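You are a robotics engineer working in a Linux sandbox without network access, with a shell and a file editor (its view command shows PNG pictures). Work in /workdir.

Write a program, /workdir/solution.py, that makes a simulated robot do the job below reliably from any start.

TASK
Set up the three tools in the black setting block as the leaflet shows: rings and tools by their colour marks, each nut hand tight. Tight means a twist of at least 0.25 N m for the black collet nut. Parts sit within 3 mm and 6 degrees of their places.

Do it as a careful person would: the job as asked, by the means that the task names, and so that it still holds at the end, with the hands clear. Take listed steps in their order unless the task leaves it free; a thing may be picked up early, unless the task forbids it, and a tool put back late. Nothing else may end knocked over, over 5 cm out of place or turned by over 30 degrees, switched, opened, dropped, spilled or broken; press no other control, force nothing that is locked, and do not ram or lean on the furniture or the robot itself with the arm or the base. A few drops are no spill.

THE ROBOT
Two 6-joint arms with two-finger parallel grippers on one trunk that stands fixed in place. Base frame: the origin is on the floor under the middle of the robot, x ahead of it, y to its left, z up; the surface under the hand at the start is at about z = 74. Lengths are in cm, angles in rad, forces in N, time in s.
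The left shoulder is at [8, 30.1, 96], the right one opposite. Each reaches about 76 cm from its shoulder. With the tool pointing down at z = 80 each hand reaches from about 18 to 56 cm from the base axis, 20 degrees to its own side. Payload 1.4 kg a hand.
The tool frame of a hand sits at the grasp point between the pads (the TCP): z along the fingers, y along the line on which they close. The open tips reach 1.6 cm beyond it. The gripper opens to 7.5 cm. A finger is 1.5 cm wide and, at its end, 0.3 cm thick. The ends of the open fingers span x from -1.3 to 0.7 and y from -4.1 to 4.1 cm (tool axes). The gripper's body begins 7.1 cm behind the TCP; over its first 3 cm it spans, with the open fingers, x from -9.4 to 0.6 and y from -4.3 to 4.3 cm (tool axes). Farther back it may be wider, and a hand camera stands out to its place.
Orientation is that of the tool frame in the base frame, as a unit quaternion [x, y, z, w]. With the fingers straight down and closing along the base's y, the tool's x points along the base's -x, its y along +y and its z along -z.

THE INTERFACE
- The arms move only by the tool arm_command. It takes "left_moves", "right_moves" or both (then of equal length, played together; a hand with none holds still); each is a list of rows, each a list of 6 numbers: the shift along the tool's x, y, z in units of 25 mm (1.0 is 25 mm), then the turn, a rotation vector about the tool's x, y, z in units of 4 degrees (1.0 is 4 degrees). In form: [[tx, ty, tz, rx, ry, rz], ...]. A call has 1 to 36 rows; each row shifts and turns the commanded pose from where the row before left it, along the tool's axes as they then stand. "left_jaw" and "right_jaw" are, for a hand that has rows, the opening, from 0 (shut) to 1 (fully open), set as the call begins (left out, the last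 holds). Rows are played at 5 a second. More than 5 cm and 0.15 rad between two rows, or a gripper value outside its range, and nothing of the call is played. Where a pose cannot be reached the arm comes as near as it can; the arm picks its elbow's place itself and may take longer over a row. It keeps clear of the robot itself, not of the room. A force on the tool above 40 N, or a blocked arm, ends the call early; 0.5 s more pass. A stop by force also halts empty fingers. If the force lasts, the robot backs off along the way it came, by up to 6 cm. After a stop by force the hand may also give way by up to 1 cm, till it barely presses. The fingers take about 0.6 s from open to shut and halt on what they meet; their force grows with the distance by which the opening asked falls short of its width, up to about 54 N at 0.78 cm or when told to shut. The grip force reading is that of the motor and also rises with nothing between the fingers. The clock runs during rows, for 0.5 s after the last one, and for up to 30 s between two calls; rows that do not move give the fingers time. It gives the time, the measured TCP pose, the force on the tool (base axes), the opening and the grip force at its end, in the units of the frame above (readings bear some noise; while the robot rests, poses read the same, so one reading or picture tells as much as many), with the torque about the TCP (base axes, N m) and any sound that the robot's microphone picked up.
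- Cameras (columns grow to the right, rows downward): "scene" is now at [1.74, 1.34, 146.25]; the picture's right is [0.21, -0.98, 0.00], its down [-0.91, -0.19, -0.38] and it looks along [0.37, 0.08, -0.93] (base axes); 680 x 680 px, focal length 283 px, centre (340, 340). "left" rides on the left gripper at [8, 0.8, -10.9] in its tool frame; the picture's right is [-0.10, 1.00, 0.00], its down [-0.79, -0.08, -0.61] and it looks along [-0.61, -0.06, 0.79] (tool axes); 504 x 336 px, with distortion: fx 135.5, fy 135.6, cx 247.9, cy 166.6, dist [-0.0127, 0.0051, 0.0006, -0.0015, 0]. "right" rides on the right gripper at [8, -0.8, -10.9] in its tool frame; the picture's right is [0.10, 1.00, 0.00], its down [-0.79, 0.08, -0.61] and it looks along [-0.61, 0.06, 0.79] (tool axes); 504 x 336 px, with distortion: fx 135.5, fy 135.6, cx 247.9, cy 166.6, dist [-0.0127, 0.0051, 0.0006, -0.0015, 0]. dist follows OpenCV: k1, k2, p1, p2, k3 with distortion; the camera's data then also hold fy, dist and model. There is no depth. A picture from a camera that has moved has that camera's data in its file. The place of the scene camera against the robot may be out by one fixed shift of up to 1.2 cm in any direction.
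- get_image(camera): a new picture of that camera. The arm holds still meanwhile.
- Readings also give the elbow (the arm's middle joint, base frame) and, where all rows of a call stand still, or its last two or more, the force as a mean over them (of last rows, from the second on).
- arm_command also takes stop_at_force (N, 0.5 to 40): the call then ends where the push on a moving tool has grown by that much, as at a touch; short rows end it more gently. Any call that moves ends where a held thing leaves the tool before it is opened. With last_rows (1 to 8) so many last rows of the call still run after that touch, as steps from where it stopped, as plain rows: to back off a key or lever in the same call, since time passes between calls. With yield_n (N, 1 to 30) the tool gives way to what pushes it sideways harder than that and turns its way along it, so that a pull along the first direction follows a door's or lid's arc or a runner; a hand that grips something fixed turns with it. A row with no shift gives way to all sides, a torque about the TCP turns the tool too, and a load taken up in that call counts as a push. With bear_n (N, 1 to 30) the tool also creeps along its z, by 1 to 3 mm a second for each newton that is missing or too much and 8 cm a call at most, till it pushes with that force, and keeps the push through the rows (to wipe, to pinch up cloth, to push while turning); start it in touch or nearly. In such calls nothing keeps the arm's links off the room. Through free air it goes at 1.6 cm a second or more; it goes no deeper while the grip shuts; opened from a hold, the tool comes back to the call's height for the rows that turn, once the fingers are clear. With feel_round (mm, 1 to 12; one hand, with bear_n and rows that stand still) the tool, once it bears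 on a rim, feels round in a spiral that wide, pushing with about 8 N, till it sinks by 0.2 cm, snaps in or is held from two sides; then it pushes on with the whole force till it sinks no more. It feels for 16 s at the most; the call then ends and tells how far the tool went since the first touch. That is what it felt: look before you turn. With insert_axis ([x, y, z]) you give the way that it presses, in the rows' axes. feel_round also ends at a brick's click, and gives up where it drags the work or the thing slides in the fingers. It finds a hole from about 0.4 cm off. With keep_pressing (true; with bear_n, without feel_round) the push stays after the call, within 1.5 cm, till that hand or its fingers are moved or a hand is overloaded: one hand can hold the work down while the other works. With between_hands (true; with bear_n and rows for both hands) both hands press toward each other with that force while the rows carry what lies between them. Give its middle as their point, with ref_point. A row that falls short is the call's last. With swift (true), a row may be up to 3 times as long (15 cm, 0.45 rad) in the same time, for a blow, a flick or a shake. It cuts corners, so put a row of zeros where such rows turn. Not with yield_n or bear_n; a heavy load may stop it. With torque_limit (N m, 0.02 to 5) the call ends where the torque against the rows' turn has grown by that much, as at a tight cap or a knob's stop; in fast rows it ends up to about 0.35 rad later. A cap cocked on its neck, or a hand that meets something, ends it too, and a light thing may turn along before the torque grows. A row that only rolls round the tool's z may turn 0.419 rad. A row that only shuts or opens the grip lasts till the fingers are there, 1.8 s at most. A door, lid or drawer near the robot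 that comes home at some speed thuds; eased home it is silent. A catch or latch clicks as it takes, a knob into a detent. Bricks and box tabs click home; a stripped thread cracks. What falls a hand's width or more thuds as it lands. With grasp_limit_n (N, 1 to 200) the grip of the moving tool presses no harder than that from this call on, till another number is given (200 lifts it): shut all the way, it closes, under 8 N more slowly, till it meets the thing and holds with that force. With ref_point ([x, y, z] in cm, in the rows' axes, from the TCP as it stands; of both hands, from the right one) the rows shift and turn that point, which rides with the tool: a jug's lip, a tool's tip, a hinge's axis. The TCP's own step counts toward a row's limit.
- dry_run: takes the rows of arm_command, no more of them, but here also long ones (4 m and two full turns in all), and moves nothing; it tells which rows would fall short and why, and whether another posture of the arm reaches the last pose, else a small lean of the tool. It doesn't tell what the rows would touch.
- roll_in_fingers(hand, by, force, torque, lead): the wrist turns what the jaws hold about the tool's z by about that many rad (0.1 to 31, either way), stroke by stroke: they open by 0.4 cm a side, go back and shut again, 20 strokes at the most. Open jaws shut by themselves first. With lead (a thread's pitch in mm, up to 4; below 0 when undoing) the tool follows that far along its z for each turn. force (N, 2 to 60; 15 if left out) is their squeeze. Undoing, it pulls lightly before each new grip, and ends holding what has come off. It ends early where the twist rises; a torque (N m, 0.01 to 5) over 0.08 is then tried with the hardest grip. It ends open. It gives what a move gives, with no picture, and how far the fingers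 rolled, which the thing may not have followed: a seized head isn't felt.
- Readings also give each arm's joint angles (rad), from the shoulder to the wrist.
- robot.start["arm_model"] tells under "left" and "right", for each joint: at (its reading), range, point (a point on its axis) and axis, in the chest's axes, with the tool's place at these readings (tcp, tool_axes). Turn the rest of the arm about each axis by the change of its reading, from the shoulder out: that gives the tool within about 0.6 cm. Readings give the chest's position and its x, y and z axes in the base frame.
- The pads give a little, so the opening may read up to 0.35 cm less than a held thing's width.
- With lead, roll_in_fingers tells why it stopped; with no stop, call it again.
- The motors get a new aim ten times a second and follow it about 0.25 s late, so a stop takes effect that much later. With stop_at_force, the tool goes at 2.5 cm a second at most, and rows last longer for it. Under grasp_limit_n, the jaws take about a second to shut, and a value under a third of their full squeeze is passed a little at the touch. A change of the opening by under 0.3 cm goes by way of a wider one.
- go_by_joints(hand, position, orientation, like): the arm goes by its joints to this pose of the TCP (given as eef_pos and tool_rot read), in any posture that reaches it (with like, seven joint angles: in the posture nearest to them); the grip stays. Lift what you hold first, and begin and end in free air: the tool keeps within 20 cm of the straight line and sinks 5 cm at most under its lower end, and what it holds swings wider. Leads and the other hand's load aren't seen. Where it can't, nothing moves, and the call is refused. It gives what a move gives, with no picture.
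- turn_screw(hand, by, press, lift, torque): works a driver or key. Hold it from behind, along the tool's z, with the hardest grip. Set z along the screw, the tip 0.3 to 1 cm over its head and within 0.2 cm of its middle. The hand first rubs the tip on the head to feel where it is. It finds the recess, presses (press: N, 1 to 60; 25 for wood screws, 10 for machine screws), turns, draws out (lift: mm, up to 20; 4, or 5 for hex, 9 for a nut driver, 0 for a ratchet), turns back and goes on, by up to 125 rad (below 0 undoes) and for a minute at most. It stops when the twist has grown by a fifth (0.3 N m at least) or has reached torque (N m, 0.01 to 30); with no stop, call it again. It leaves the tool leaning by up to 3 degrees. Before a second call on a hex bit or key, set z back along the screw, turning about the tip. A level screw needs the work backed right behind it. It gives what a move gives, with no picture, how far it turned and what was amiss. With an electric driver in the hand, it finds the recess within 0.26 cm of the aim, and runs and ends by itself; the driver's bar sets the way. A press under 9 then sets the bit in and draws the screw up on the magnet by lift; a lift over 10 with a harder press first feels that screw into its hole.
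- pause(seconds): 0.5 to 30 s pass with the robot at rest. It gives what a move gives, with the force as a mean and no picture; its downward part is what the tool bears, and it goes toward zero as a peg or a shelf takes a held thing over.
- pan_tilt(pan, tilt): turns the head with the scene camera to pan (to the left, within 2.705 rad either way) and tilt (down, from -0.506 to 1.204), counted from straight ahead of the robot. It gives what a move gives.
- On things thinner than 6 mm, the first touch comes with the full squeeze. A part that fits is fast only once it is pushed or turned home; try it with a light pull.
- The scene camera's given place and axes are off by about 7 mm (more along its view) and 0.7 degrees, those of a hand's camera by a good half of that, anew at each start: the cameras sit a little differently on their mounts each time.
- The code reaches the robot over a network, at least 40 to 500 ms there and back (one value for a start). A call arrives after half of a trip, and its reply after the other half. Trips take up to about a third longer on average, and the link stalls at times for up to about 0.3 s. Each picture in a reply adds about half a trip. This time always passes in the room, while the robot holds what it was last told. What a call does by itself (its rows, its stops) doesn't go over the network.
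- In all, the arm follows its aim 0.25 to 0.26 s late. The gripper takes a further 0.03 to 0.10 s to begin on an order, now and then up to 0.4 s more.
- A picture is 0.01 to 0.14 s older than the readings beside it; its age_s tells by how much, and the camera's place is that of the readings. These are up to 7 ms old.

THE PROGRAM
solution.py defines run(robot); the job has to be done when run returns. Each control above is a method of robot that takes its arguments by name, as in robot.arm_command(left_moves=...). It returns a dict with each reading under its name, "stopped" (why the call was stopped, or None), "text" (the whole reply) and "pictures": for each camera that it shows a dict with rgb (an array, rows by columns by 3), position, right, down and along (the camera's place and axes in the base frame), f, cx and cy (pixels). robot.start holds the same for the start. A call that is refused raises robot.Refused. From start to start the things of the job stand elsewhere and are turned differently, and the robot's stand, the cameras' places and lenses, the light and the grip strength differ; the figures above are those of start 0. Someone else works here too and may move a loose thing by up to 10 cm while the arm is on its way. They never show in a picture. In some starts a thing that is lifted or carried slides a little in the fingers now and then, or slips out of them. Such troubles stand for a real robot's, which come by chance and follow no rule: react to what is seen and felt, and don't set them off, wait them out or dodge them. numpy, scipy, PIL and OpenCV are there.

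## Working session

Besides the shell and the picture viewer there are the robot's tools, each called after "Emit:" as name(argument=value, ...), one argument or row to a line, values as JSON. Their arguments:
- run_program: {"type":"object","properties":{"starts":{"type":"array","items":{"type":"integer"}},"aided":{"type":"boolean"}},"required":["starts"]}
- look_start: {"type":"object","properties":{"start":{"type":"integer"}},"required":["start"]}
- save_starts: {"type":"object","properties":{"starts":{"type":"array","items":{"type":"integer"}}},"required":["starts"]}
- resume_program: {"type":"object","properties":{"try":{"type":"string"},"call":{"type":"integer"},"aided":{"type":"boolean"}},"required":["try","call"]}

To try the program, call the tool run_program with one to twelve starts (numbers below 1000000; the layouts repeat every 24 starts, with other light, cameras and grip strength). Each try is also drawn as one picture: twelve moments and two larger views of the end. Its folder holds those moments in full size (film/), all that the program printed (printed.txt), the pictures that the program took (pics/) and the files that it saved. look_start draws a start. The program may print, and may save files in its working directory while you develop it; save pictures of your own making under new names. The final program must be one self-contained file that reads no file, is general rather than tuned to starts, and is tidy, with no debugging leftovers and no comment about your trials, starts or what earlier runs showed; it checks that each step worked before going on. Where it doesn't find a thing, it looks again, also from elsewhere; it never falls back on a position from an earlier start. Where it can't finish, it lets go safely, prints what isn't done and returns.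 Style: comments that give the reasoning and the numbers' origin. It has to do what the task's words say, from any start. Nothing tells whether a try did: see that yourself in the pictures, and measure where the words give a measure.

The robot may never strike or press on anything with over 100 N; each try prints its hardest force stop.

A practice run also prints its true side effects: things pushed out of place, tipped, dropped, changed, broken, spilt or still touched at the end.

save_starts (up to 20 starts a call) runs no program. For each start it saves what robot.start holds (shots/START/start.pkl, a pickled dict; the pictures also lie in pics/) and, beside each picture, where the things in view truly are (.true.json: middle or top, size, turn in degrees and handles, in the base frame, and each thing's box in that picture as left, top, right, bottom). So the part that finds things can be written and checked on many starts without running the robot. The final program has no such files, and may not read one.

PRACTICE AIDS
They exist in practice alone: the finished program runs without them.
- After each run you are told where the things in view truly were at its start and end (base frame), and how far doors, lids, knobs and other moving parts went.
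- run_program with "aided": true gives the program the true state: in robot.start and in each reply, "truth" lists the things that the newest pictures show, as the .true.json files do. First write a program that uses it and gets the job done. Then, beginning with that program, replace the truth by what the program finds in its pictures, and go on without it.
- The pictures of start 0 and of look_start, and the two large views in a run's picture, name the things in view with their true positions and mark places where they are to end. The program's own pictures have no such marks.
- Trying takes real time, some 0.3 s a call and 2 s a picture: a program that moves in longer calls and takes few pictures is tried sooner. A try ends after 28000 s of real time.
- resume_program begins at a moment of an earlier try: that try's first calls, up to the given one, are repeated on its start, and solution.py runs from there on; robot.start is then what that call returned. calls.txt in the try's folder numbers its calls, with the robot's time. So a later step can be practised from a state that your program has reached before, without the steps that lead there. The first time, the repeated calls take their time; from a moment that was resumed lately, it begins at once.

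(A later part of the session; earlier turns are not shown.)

View /workdir/tmp/g0.png

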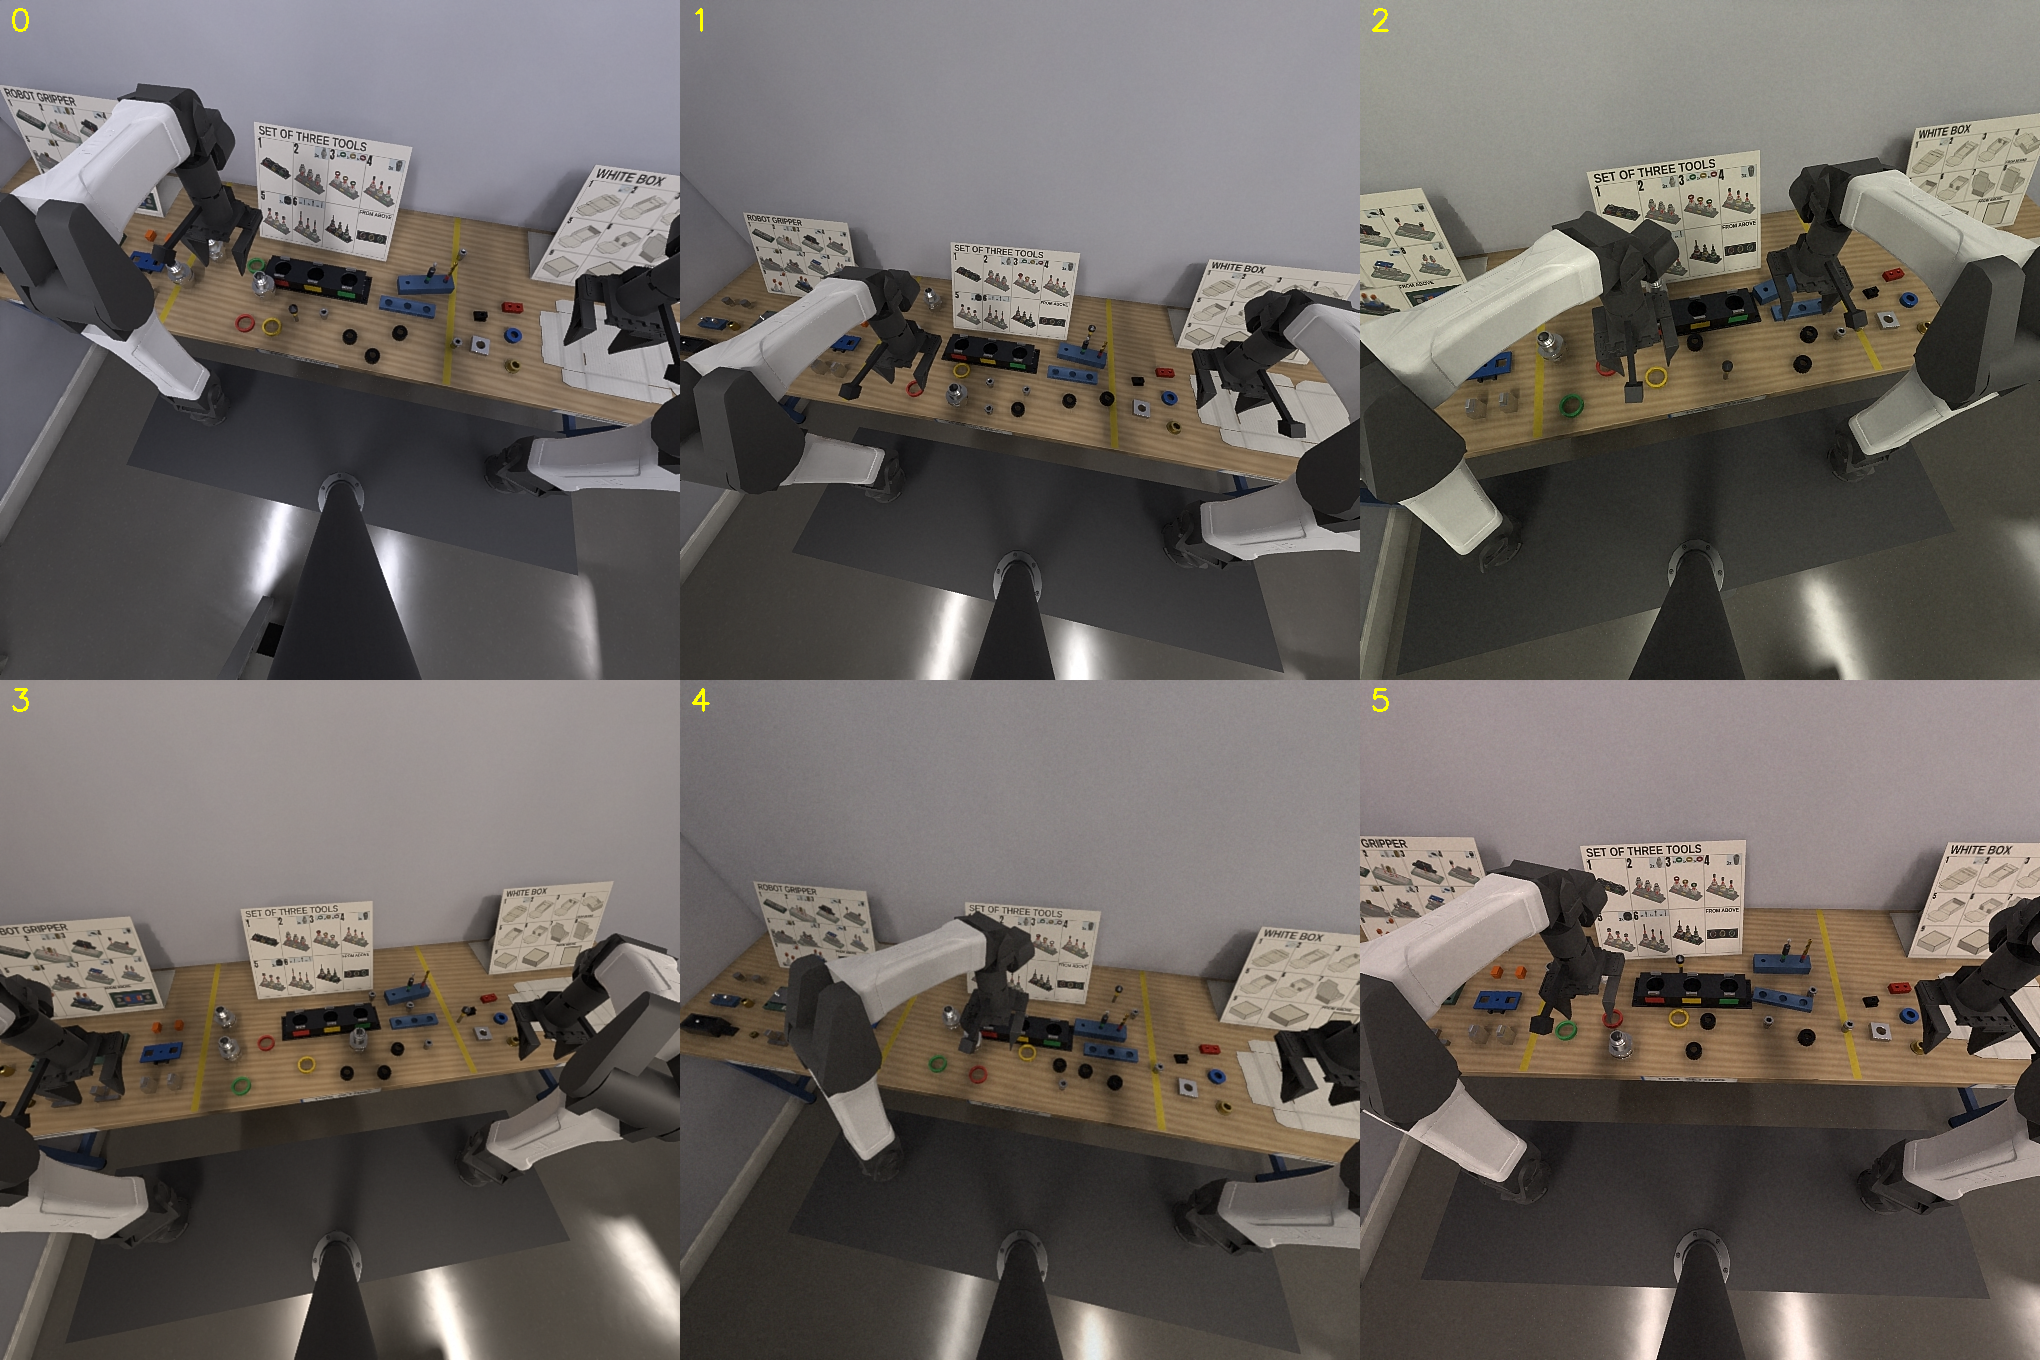

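View /workdir/runs/003_start1/pics/000_scene.png

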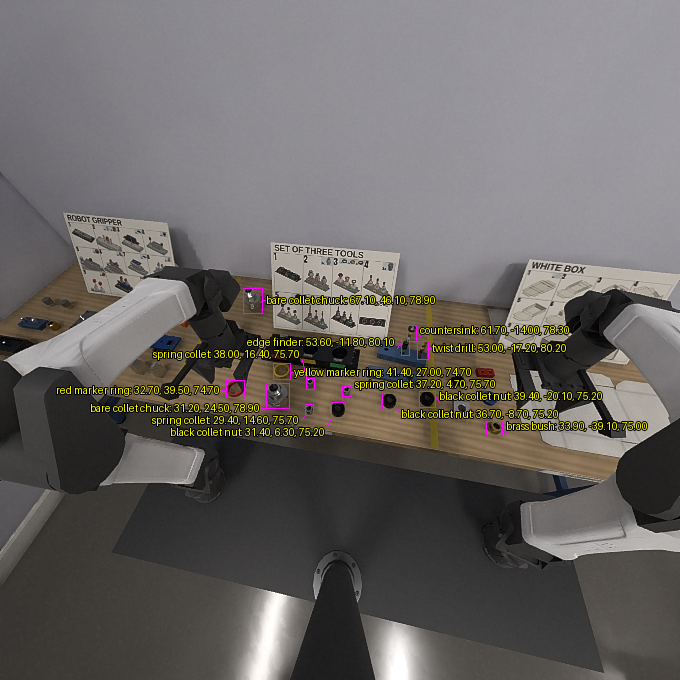

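```bash
cd /workdir; python3 -c "import matplotlib; print(matplotlib.__version__)"; pip list 2>/dev/null | head -50; which gcc g++ cc; python3 --version; python3 - <<'E'
import json,cv2,numpy as np,pickle
S=4
tiles=[]
names=set()
for s in range(24):
    th={}
    for c in ['scene','left','right']:
        for t in json.load(open(f'/workdir/shots/{s}/pics/000_{c}.true.json'))['things']:
            th[(t['name'],tuple(t['centre']))]=t
    im=np.full((60*S,130*S,3),230,np.uint8)
    P=lambda x,y:(int((65-y)*S),int((80-x)*S))
    for gx in range(20,81,10): cv2.line(im,P(gx,65),P(gx,-65),(200,200,200))
    for gy in range(-60,61,10): cv2.line(im,P(20,gy),P(80,gy),(200,200,200) if gy else (150,150,150))
    col={'bare collet chuck':(130,130,130),'red marker ring':(0,0,255),'yellow marker ring':(0,200,220),'green marker ring':(0,160,0),'spring collet':(255,0,0),'black collet nut':(0,0,0),'twist drill':(0,0,255),'countersink':(0,200,220),'edge finder':(0,160,0)}
    cnt={}
    for t in th.values():
        names.add((t['name'],tuple(t['size']),t['tilt']))
        c=col.get(t['name'],(255,0,255))
        if t['name'] in col: cnt[t['name']]=cnt.get(t['name'],0)+1
        cv2.circle(im,P(*t['centre'][:2]),max(3,int(t['size'][1]/2*S)),c,2 if 'ring' in t['name'].split() else -1)
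    cv2.putText(im,str(s)+' n=%d'%sum(cnt.values()),(5,20),0,.6,(0,0,0),2)
    cv2.rectangle(im,(0,0),(im.shape[1]-1,im.shape[0]-1),(0,0,0))
    tiles.append(im)
cv2.imwrite('tmp/lay.png',np.vstack([np.hstack(tiles[i*4:i*4+4]) for i in range(6)]))
for n in sorted(names): print(n)
E
```

```text
Python 3.13.15
('aluminium gripper finger', (2.6, 3.0, 6.2), 0)
('bare collet chuck', (6.3, 5.3, 9.8), 0)
('black collet nut', (4.2, 4.2, 2.3), 0)
('brass bush', (3.8, 3.8, 2.0), 0)
('collet stand', (16.0, 4.0, 1.7), 0)
('countersink', (2.5, 2.5, 8.5), 0)
('edge finder', (1.8, 1.8, 11.2), 0)
('green marker ring', (5.3, 5.3, 1.4), 0)
('red marker ring', (5.3, 5.3, 1.4), 0)
('spring collet', (2.5, 2.5, 3.4), 0)
('square flange', (4.6, 4.6, 1.6), 0)
('twist drill', (1.2, 1.2, 11.4), 0)
('yellow marker ring', (5.3, 5.3, 1.4), 0)Traceback (most recent call last):
  File "<string>", line 1, in <module>
    import matplotlib; print(matplotlib.__version__)
    ^^^^^^^^^^^^^^^^^
ModuleNotFoundError: No module named 'matplotlib'
which: no gcc in (/usr/local/sbin:/usr/local/bin:/usr/sbin:/usr/bin:/sbin:/bin)
which: no g++ in (/usr/local/sbin:/usr/local/bin:/usr/sbin:/usr/bin:/sbin:/bin)
which: no cc in (/usr/local/sbin:/usr/local/bin:/usr/sbin:/usr/bin:/sbin:/bin)
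```

View /workdir/tmp/lay.png

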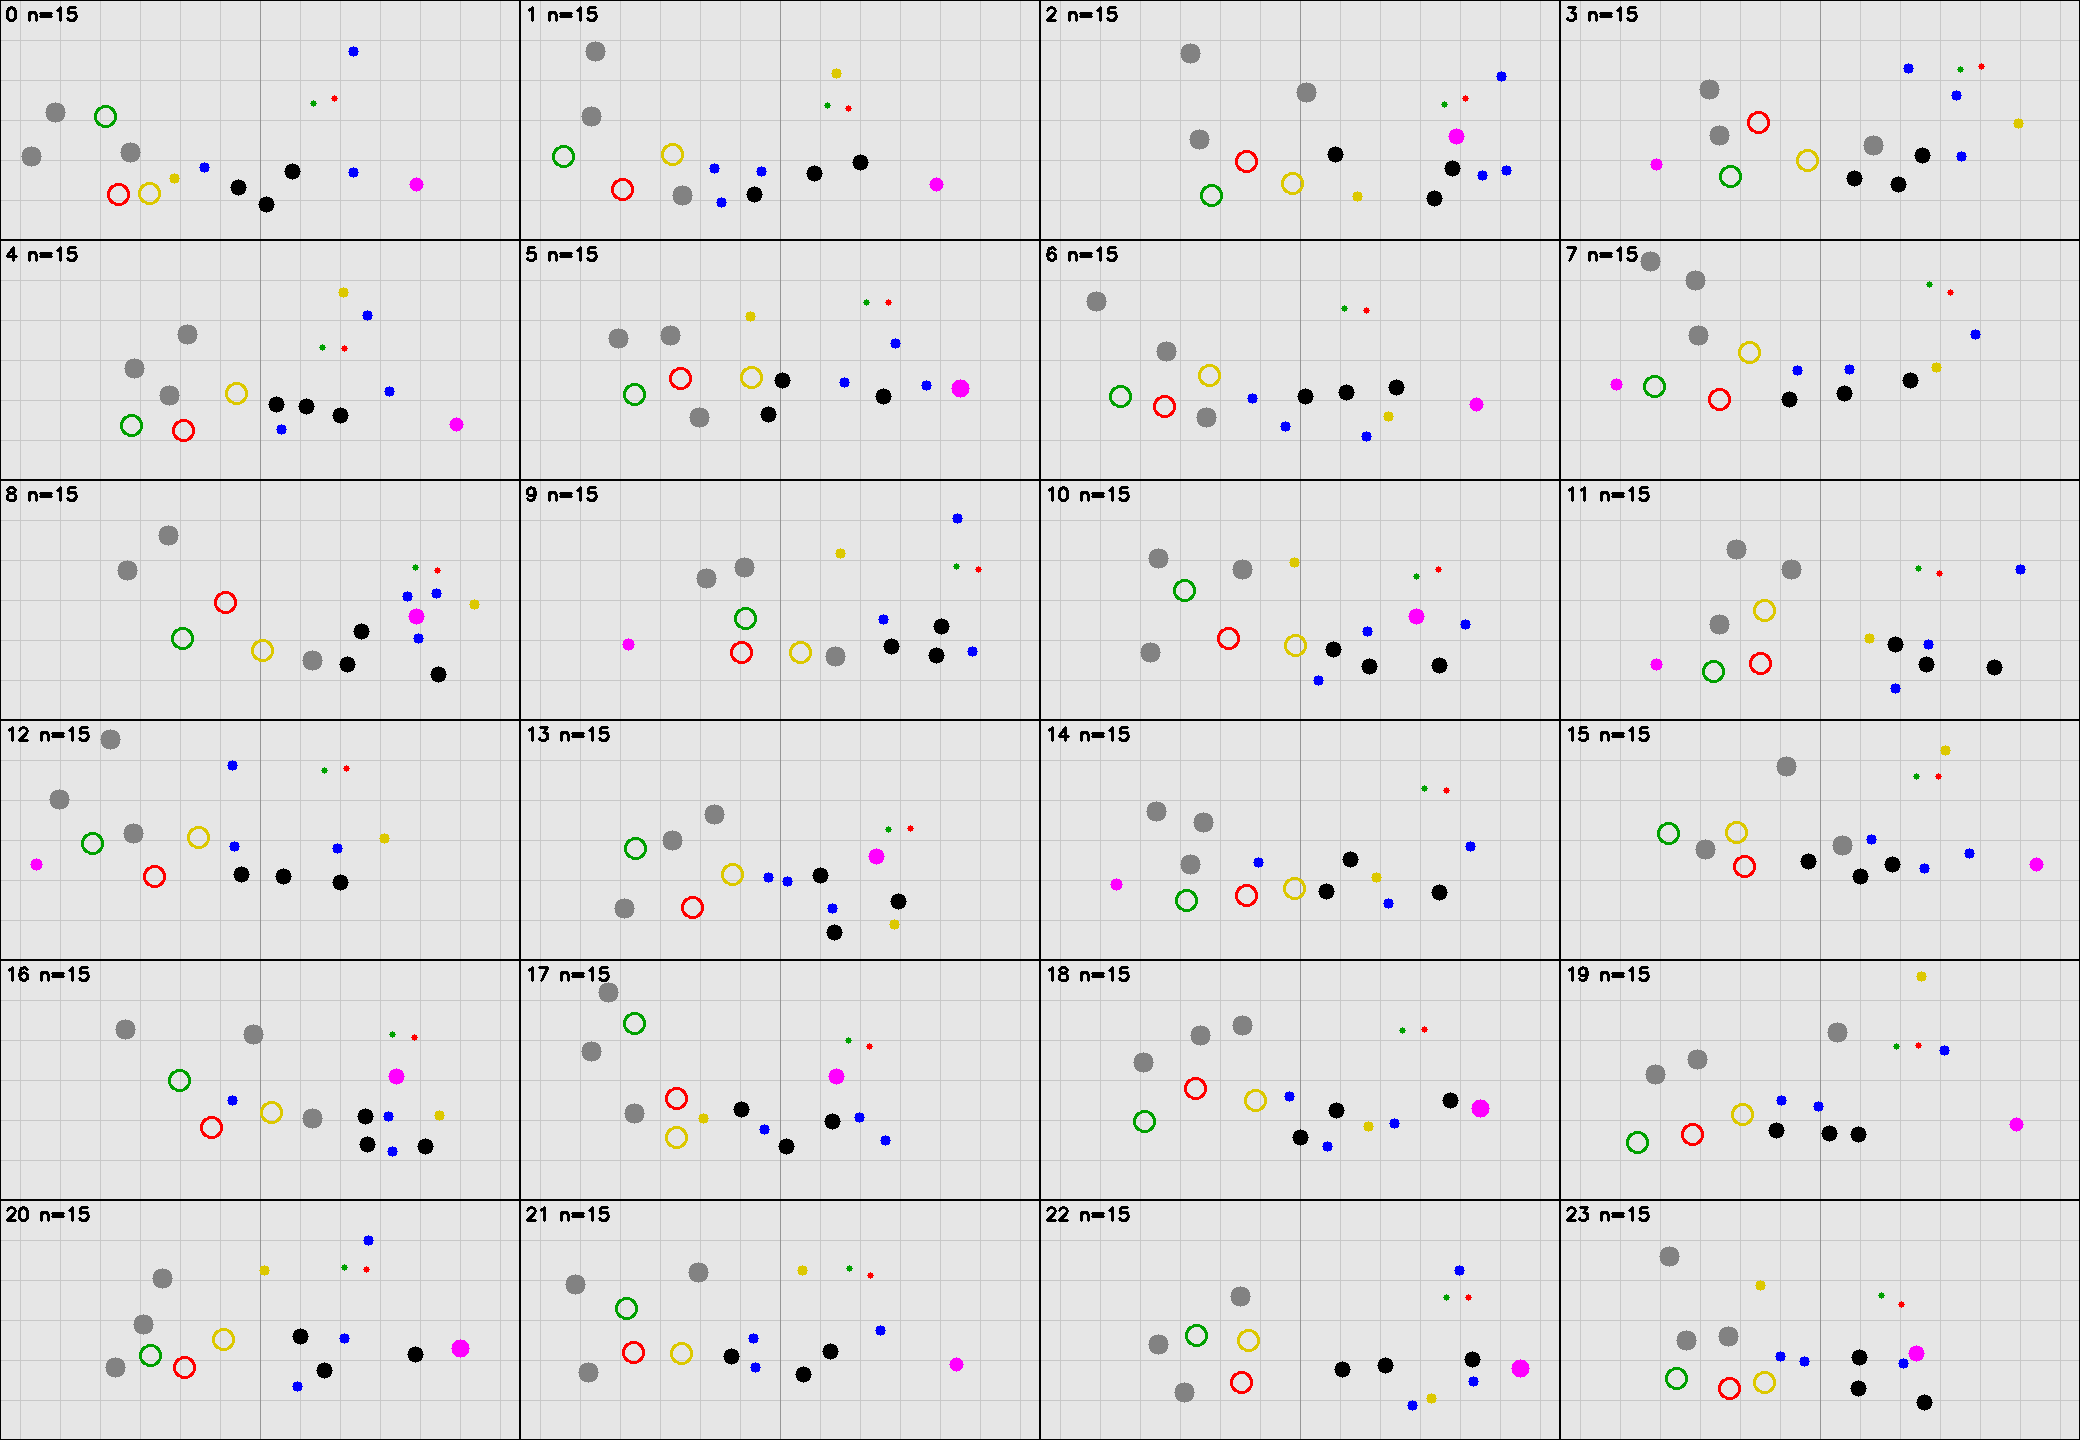

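```bash
cd /workdir; cat > kin.py <<'E'
import numpy as np,pickle
from scipy.spatial.transform import Rotation as Rot
def rot(ax,a):
    ax=np.asarray(ax,float); n=np.linalg.norm(ax)
    if n<1e-9: return np.eye(3)
    return Rot.from_rotvec(ax/n*a).as_matrix()
def fk_model(m,q,chest):
    R=np.eye(3); t=np.zeros(3); pts=[];axs=[]
    for i in range(7):
        p=np.array(m['point'][i]); a=np.array(m['axis'][i])
        pts.append(R@p+t+chest); axs.append(R@a)
        Ri=rot(a,q[i]-m['at'][i]); t=t+R@(p-Ri@p); R=R@Ri
    return R@np.array(m['tcp'])+t+chest, R@np.array(m['tool_axes']).T, pts, axs
if __name__=='__main__':
    np.set_printoptions(precision=3,suppress=True)
    for s in (0,3):
      d=pickle.load(open(f'shots/{s}/start.pkl','rb'))
      for h in('left','right'):
        m=d['arm_model'][h]
        p,R,pts,axs=fk_model(m,[0,0,0,np.pi/2,0,np.pi/2,0],np.array([0,0,96.]))
        print(h,p,R.round(3).tolist()); 
        for a,b in zip(pts,axs): print('  ',a,b)
E
python3 kin.py
python3 - <<'E'
import pickle,numpy as np,cv2
# top-down rectification of scene pictures
tiles=[]
for s in range(24):
    d=pickle.load(open(f'/workdir/shots/{s}/start.pkl','rb')); c=d['pictures']['scene']
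    S=4
    ys,xs=np.meshgrid(65-np.arange(130*S)/S,85-np.arange(65*S)/S)
    P=np.stack([xs,ys,np.full_like(xs,76.)],-1)-c['position']
    z=P@c['along']; u=c['cx']+c['f']*(P@c['right'])/z; v=c['cy']+c['f']*(P@c['down'])/z
    im=cv2.remap(np.ascontiguousarray(c['rgb'][...,::-1]),u.astype('f4')-.5,v.astype('f4')-.5,cv2.INTER_CUBIC)
    Pp=lambda x,y:(int((65-y)*S),int((85-x)*S))
    for gx in range(20,81,10):
        for gy in range(-60,61,10): cv2.circle(im,Pp(gx,gy),2 if (gx,gy)!=(50,0) else 4,(255,0,255),-1)
    cv2.putText(im,str(s),(5,20),0,.6,(0,255,255),2)
    tiles.append(im)
cv2.imwrite('/workdir/tmp/top.png',np.vstack([np.hstack(tiles[i*4:i*4+4]) for i in range(6)]))
E
```

```text
left [ 56.527  30.003 124.007] [[0.0, -0.0, 1.0], [-0.0, 1.0, -0.0], [-1.0, -0.0, 0.0]]
   [ 6.   30.   91.91] [ 0.  0. -1.]
   [ 8.002 29.992 96.   ] [0. 1. 0.]
   [ 8.002 29.992 96.   ] [0. 0. 0.]
   [  8.001  29.995 122.402] [0. 1. 0.]
   [ 32.502  29.999 128.401] [0. 1. 0.]
   [ 39.897  30.004 132.351] [-0.  0.  1.]
   [ 43.432  29.999 128.404] [-1.  0. -0.]
right [ 56.529 -29.998 123.994] [[0.0, -0.0, 1.0], [-0.0, 1.0, 0.0], [-1.0, 0.0, 0.0]]
   [  6.   -30.    91.91] [0. 0. 1.]
   [  7.996 -29.994  96.   ] [-0.  1.  0.]
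   [  7.996 -29.994  96.   ] [0. 0. 0.]
   [  8.004 -29.993 122.405] [-0.  1. -0.]
   [ 32.504 -29.995 128.399] [-0.  1. -0.]
   [ 39.901 -30.    132.346] [ 0.  0. -1.]
   [ 43.435 -29.997 128.396] [1. 0. 0.]
left [ 56.525  30.005 123.996] [[0.0, -0.0, 1.0], [-0.0, 1.0, 0.0], [-1.0, 0.0, 0.0]]
   [ 6.   30.   91.91] [ 0.  0. -1.]
   [ 7.999 29.995 96.   ] [-0.  1.  0.]
   [ 7.999 29.995 96.   ] [0. 0. 0.]
   [  7.999  30.002 122.398] [-0.  1.  0.]
   [ 32.5    29.999 128.397] [-0.  1.  0.]
   [ 39.899  30.003 132.351] [-0. -0.  1.]
   [ 43.43   30.    128.393] [-1. -0. -0.]
right [ 56.531 -30.007 124.006] [[0.0, 0.0, 1.0], [-0.0, 1.0, -0.0], [-1.0, -0.0, 0.0]]
   [  6.   -30.    91.91] [0. 0. 1.]
   [  8.001 -29.997  96.   ] [0. 1. 0.]
   [  8.001 -29.997  96.   ] [0. 0. 0.]
   [  8.001 -29.999 122.402] [0. 1. 0.]
   [ 32.5   -30.    128.406] [ 0.  1. -0.]
   [ 39.906 -30.002 132.349] [ 0. -0. -1.]
   [ 43.431 -29.999 128.406] [ 1. -0.  0.]
```

View /workdir/tmp/top.png

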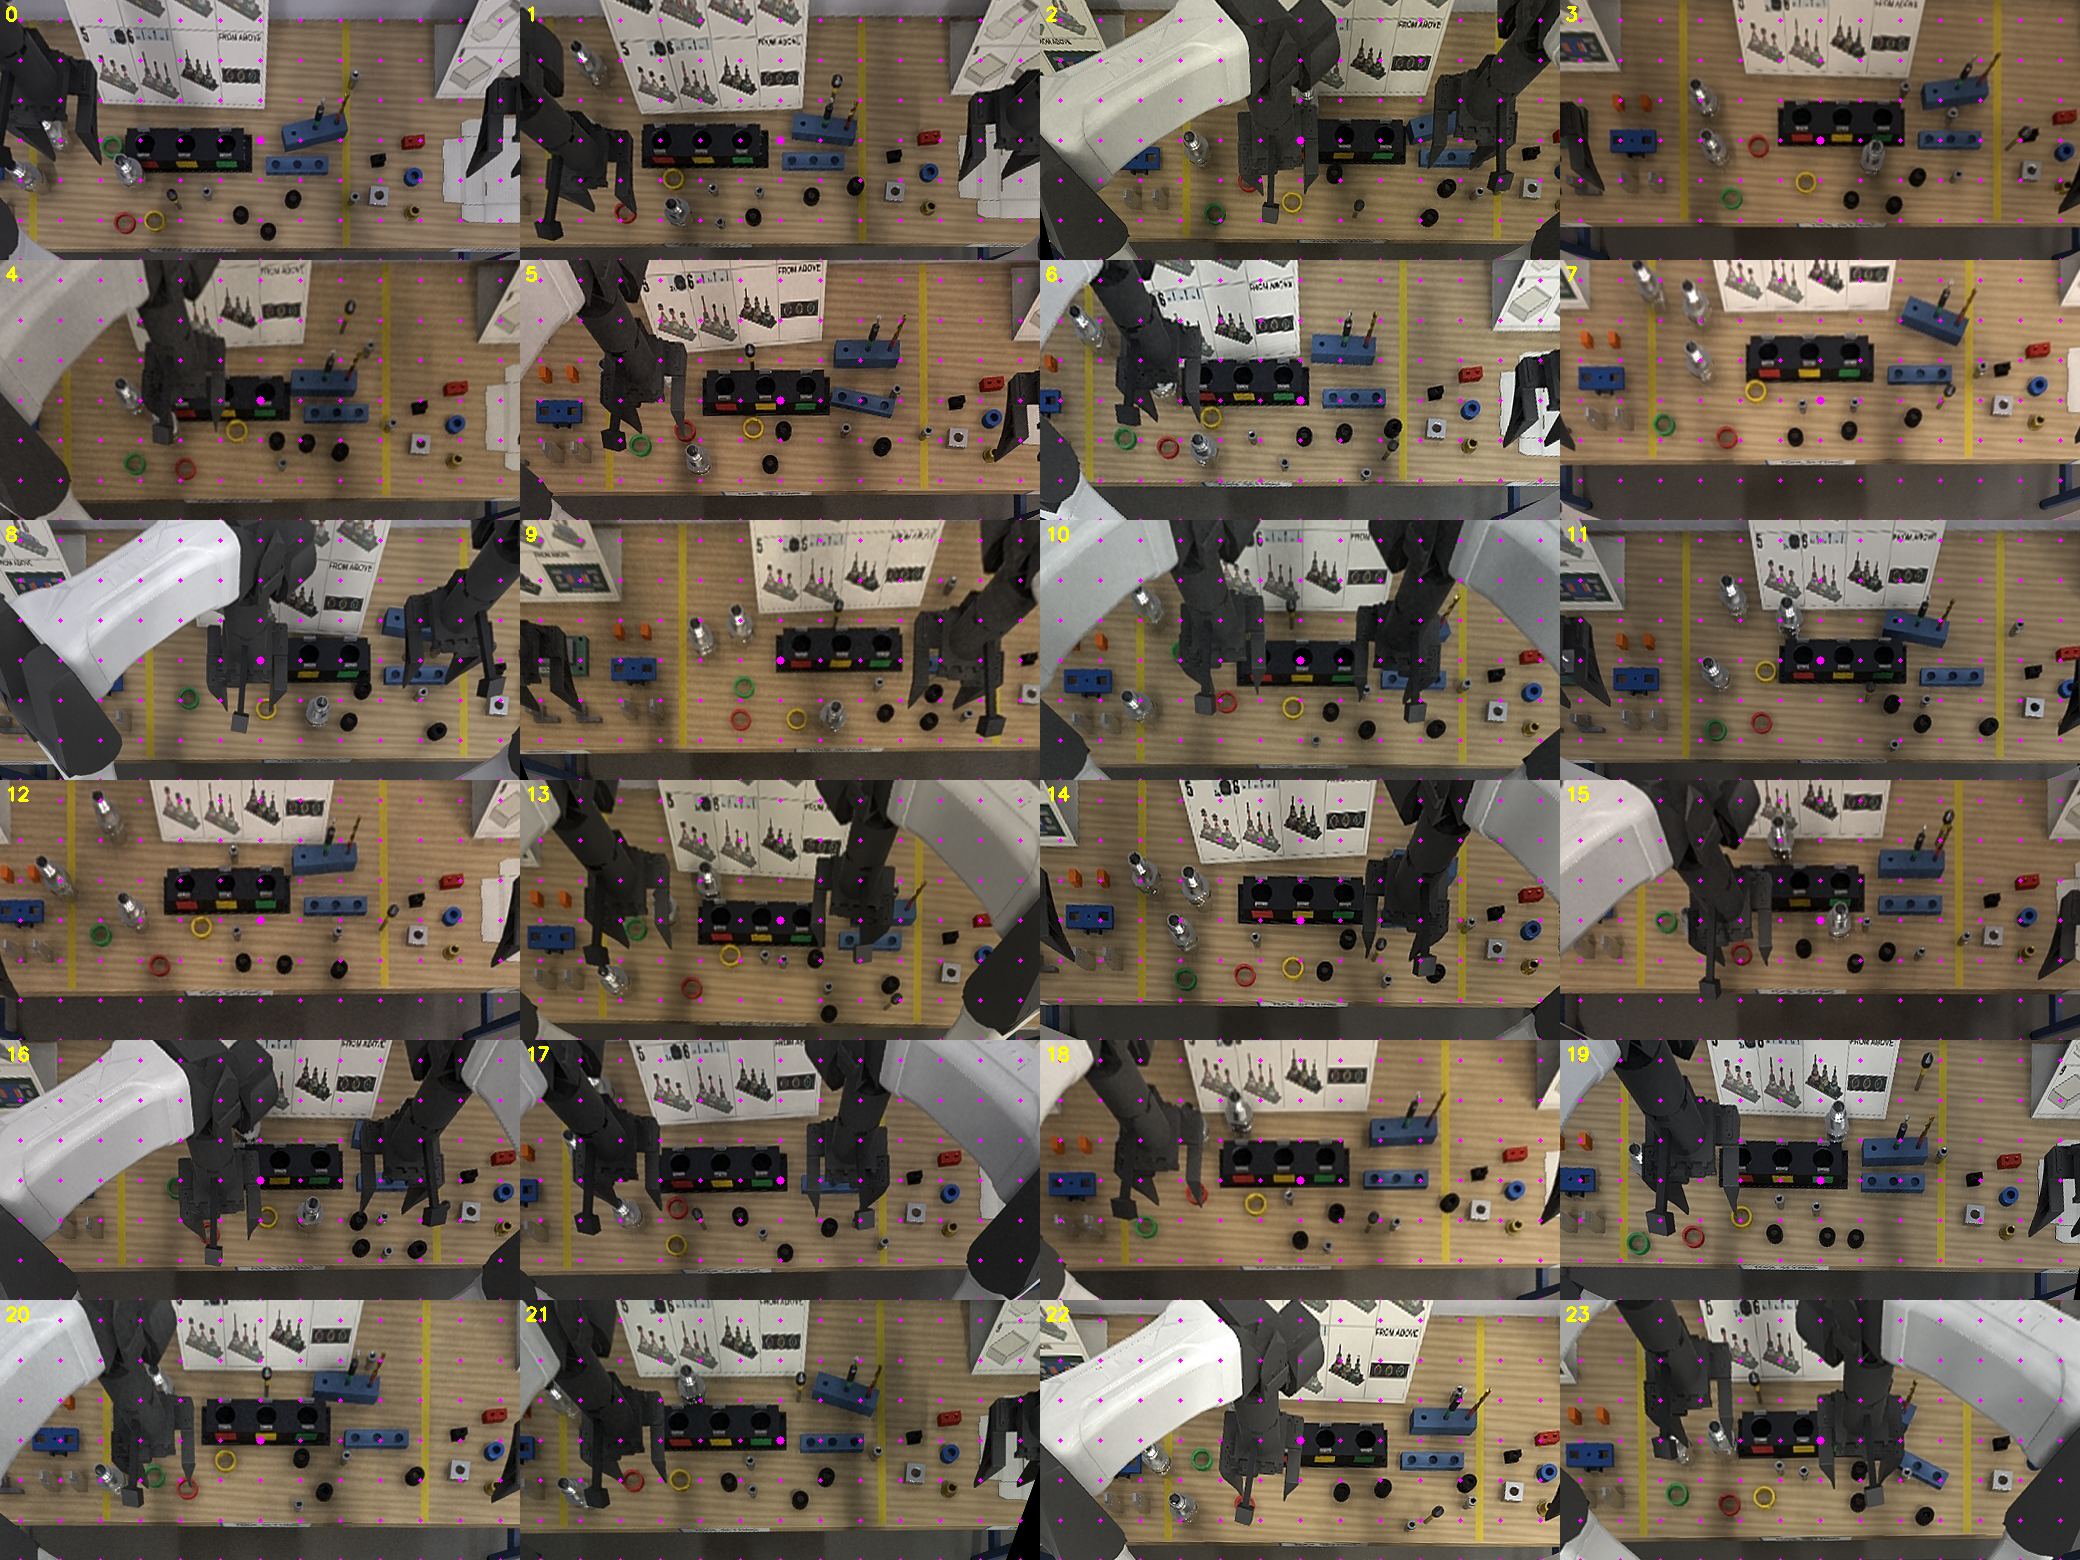

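```bash
cd /workdir; cat > solution.py <<'E'
import numpy as np, os, time, pickle, sys
from scipy.spatial.transform import Rotation as Rot
np.set_printoptions(precision=3,suppress=True)
def down(yaw,pitch):
    R0=np.array([[-1,0,0],[0,1,0],[0,0,-1.]])
    return Rot.from_euler('z',yaw,degrees=True).as_matrix()@Rot.from_euler('y',-pitch,degrees=True).as_matrix()@R0
def rows(p0,R0,p1,R1,v=2.5,w=6):
    rv=Rot.from_matrix(R0.T@R1).as_rotvec()
    n=int(max(1,np.ceil(np.linalg.norm(p1-p0)/v),np.ceil(np.degrees(np.linalg.norm(rv))/w)))
    out=[];R=R0
    for i in range(n):
        out.append([*(R.T@(p1-p0)/n/2.5),*(np.degrees(rv)/n/4)]); R=R@Rot.from_rotvec(rv/n).as_matrix()
    return [[float(x) for x in r] for r in out]
def run(robot):
    print(os.getcwd(),os.listdir('.'),sys.version,os.cpu_count())
    print([a for a in dir(robot) if not a.startswith('_')])
    s=robot.start
    print(s.keys()); print(s.get('truth'))
    cmd={h:(np.array(s[h+'_eef_pos']),Rot.from_quat(s[h+'_tool_rot']).as_matrix()) for h in('left','right')}
    def go(h,p,yaw,pitch,**k):
        p=np.array(p,float);R=down(yaw,pitch)
        t=time.time()
        r=robot.arm_command(**{h+'_moves':rows(*cmd[h],p,R)},**k); cmd[h]=(p,R)
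        print('go',h,p,yaw,pitch,'->',r[h+'_eef_pos'],np.degrees(Rot.from_matrix(Rot.from_quat(r[h+'_tool_rot']).as_matrix()@R.T).as_rotvec()),r[h+'_wrist_force'],r['time'],r['stopped'],list(r['pictures']),'real',round(time.time()-t,2))
        return r
    def pic(c):
        t=time.time();r=robot.get_image(camera=c);print('pic',c,r.get('time'),list(r.keys()),round(time.time()-t,2));return r
    r=go('left',[36,20,100],0,20); print(r['text'])
    r=pic('left'); print(r['text']); print(r.get('truth'))
    go('left',[52,19,100],0,50); pic('left')
    go('left',[64,25,100],0,75); pic('left')
    go('left',[64,10,100],-10,75); pic('left')
    go('left',[64,18,90],0,80); pic('left')
    go('left',[52,19,92],0,50); pic('left')
    go('left',[50,19,84],0,30); pic('left')
    go('left',[50,19,95],0,30)
    go('left',[44,32,90],0,30); pic('left')
    go('left',[40,32,90],0,0); pic('left')
    go('left',[36,32,88],0,50); pic('left')
    go('left',[36,32,100],0,20)
    go('right',[36,-20,95],0,20);pic('right')
    go('right',[36,-8,83],30,30);pic('right')
    go('right',[36,-23,90],0,30)
    go('right',[36,-23,81],0,30);pic('right')
    go('right',[36,-23,92],0,30)
    go('right',[50,-16,90],0,50);pic('right')
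    pic('scene')
    for x in (50,54,56,58,60,62):
        h='right'
        r=robot.dry_run(right_moves=rows(*cmd[h],np.array([x,-30,85.]),down(0,0),v=100,w=100)); print(x,r['text'])
E
```

```text
(no output)
```

Emit:
run_program(
  starts=[0],
  aided=true,
)

```text
start 0: the program ran to its end; ended at 34 s after 39 calls; force stops 0; side effects: none; picture: runs/004_start0/film.png
truly, at the start (base frame, cm): bare collet chuck middle [42.0, 32.3, 78.9], turned -50.0 degrees; red marker ring middle [31.3, 35.5, 74.7], turned -123.0 degrees; spring collet middle [36.8, -23.3, 75.7], turned 47.0 degrees; twist drill middle [55.4, -18.7, 80.2], turned 14.0 degrees; bare collet chuck middle [51.8, 51.2, 78.9], turned 7.0 degrees; yellow marker ring middle [31.7, 27.6, 74.7], turned 179.0 degrees; spring collet middle [38.1, 13.9, 75.7], turned -164.0 degrees; countersink middle [35.5, 21.4, 78.3], turned 43.0 degrees; bare collet chuck middle [40.9, 57.2, 78.9], turned -52.0 degrees; green marker ring middle [50.8, 38.6, 74.7], turned 73.0 degrees; spring collet middle [67.2, -23.4, 75.7], turned -154.0 degrees; edge finder middle [54.1, -13.4, 80.1], turned 14.0 degrees; black collet nut middle [33.1, 5.4, 75.2], turned -90.0 degrees; black collet nut middle [28.8, -1.7, 75.2], turned -47.0 degrees; black collet nut middle [37.1, -8.1, 75.2], turned 96.0 degrees; brass bush middle [33.9, -39.1, 75.0], turned -90.0 degrees
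truly, at the end (base frame, cm): bare collet chuck middle [42.0, 32.3, 78.9], turned -50.0 degrees; red marker ring middle [31.3, 35.5, 74.7], turned -123.0 degrees; spring collet middle [36.8, -23.3, 75.7], turned 47.0 degrees; twist drill middle [55.4, -18.7, 80.2], turned 14.0 degrees; bare collet chuck middle [51.8, 51.2, 78.9], turned 7.0 degrees; yellow marker ring middle [31.7, 27.6, 74.7], turned 179.0 degrees; spring collet middle [38.1, 13.9, 75.7], turned -164.0 degrees; countersink middle [35.5, 21.4, 78.3], turned 43.0 degrees; bare collet chuck middle [40.9, 57.2, 78.9], turned -52.0 degrees; green marker ring middle [50.8, 38.6, 74.7], turned 73.0 degrees; spring collet middle [67.2, -23.4, 75.7], turned -154.0 degrees; edge finder middle [54.1, -13.4, 80.1], turned 14.0 degrees; black collet nut middle [33.1, 5.4, 75.2], turned -90.0 degrees; black collet nut middle [28.8, -1.7, 75.2], turned -47.0 degrees; black collet nut middle [37.1, -8.1, 75.2], turned 96.0 degrees; tool stand middle [54.1, -13.4, 75.5], turned -76.0 degrees
1.2
pic left None ['stopped', 'text', 'taken', 'truth', 'pictures'] 1.04
go left [36. 32. 88.] 0 50 -> [36.09, 31.97, 88.07] [0.104 0.458 0.048] [1.5, -0.5, 0.1] 20.2 None [] real 1.48
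pic left None ['stopped', 'text', 'taken', 'truth', 'pictures'] 0.99
go left [ 36.  32. 100.] 0 20 -> [35.79, 32.0, 99.92] [-0.378 -0.394  0.166] [-3.2, -0.4, -2.9] 22.1 None [] real 1.22
go right [ 36. -20.  95.] 0 20 -> [36.11, -20.16, 95.64] [ 0.544 -0.507  0.212] [0.3, -0.6, 1.0] 24.4 None [] real 2.09
pic right None ['stopped', 'text', 'taken', 'truth', 'pictures'] 1.14
go right [36. -8. 83.] 30 30 -> [36.44, -8.2, 83.56] [ 0.403 -0.58  -0.901] [0.1, -0.6, 1.6] 26.5 None [] real 1.62
pic right None ['stopped', 'text', 'taken', 'truth', 'pictures'] 0.93
go right [ 36. -23.  90.] 0 30 -> [35.85, -22.73, 89.52] [-0.016  0.455  0.945] [1.4, 1.0, -1.8] 28.5 None [] real 1.18
go right [ 36. -23.  81.] 0 30 -> [36.15, -22.83, 81.47] [ 0.324 -0.49   0.561] [-1.4, 0.6, 2.8] 29.9 None [] real 1.47
pic right None ['stopped', 'text', 'taken', 'truth', 'pictures'] 0.85
go right [ 36. -23.  92.] 0 30 -> [35.79, -23.0, 91.52] [-0.008  0.676  0.473] [-0.1, -0.4, -1.5] 31.6 None [] real 0.96
go right [ 50. -16.  90.] 0 50 -> [49.69, -16.16, 90.01] [ 0.256  0.306 -0.007] [-0.4, -0.5, 0.7] 33.5 None [] real 1.14
pic right None ['stopped', 'text', 'taken', 'truth', 'pictures'] 0.93
pic scene None ['stopped', 'text', 'taken', 'truth', 'pictures'] 1.28
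50 every row is in reach
54 every row is in reach
56 right hand would fall short: row 1 (row 1: the arm can't take that pose from this posture; short by 1.5 cm and 0.087 rad; no clear posture reaches the last pose from here; it does with the tool turned by [0.192, -0.192, 0.0] rad about the base axes)
58 right hand would fall short: row 1 (row 1: the arm can't take that pose from this posture; short by 2.7 cm and 0.14 rad; no clear posture reaches the last pose from here; it does with the tool turned by [0.192, -0.192, 0.0] rad about the base axes)
60 right hand would fall short: row 1 (row 1: the arm can't take that pose from this posture; short by 3.9 cm and 0.175 rad; no clear posture reaches the last pose from here; it does with the tool turned by [0.367, -0.367, 0.0] rad about the base axes)
62 right hand would fall short: row 1 (row 1: the arm can't take that pose from this posture; short by 5.2 cm and 0.227 rad; no clear posture reaches the last pose from here; it does with the tool turned by [0.0, -0.524, 0.0] rad about the base axes)
```

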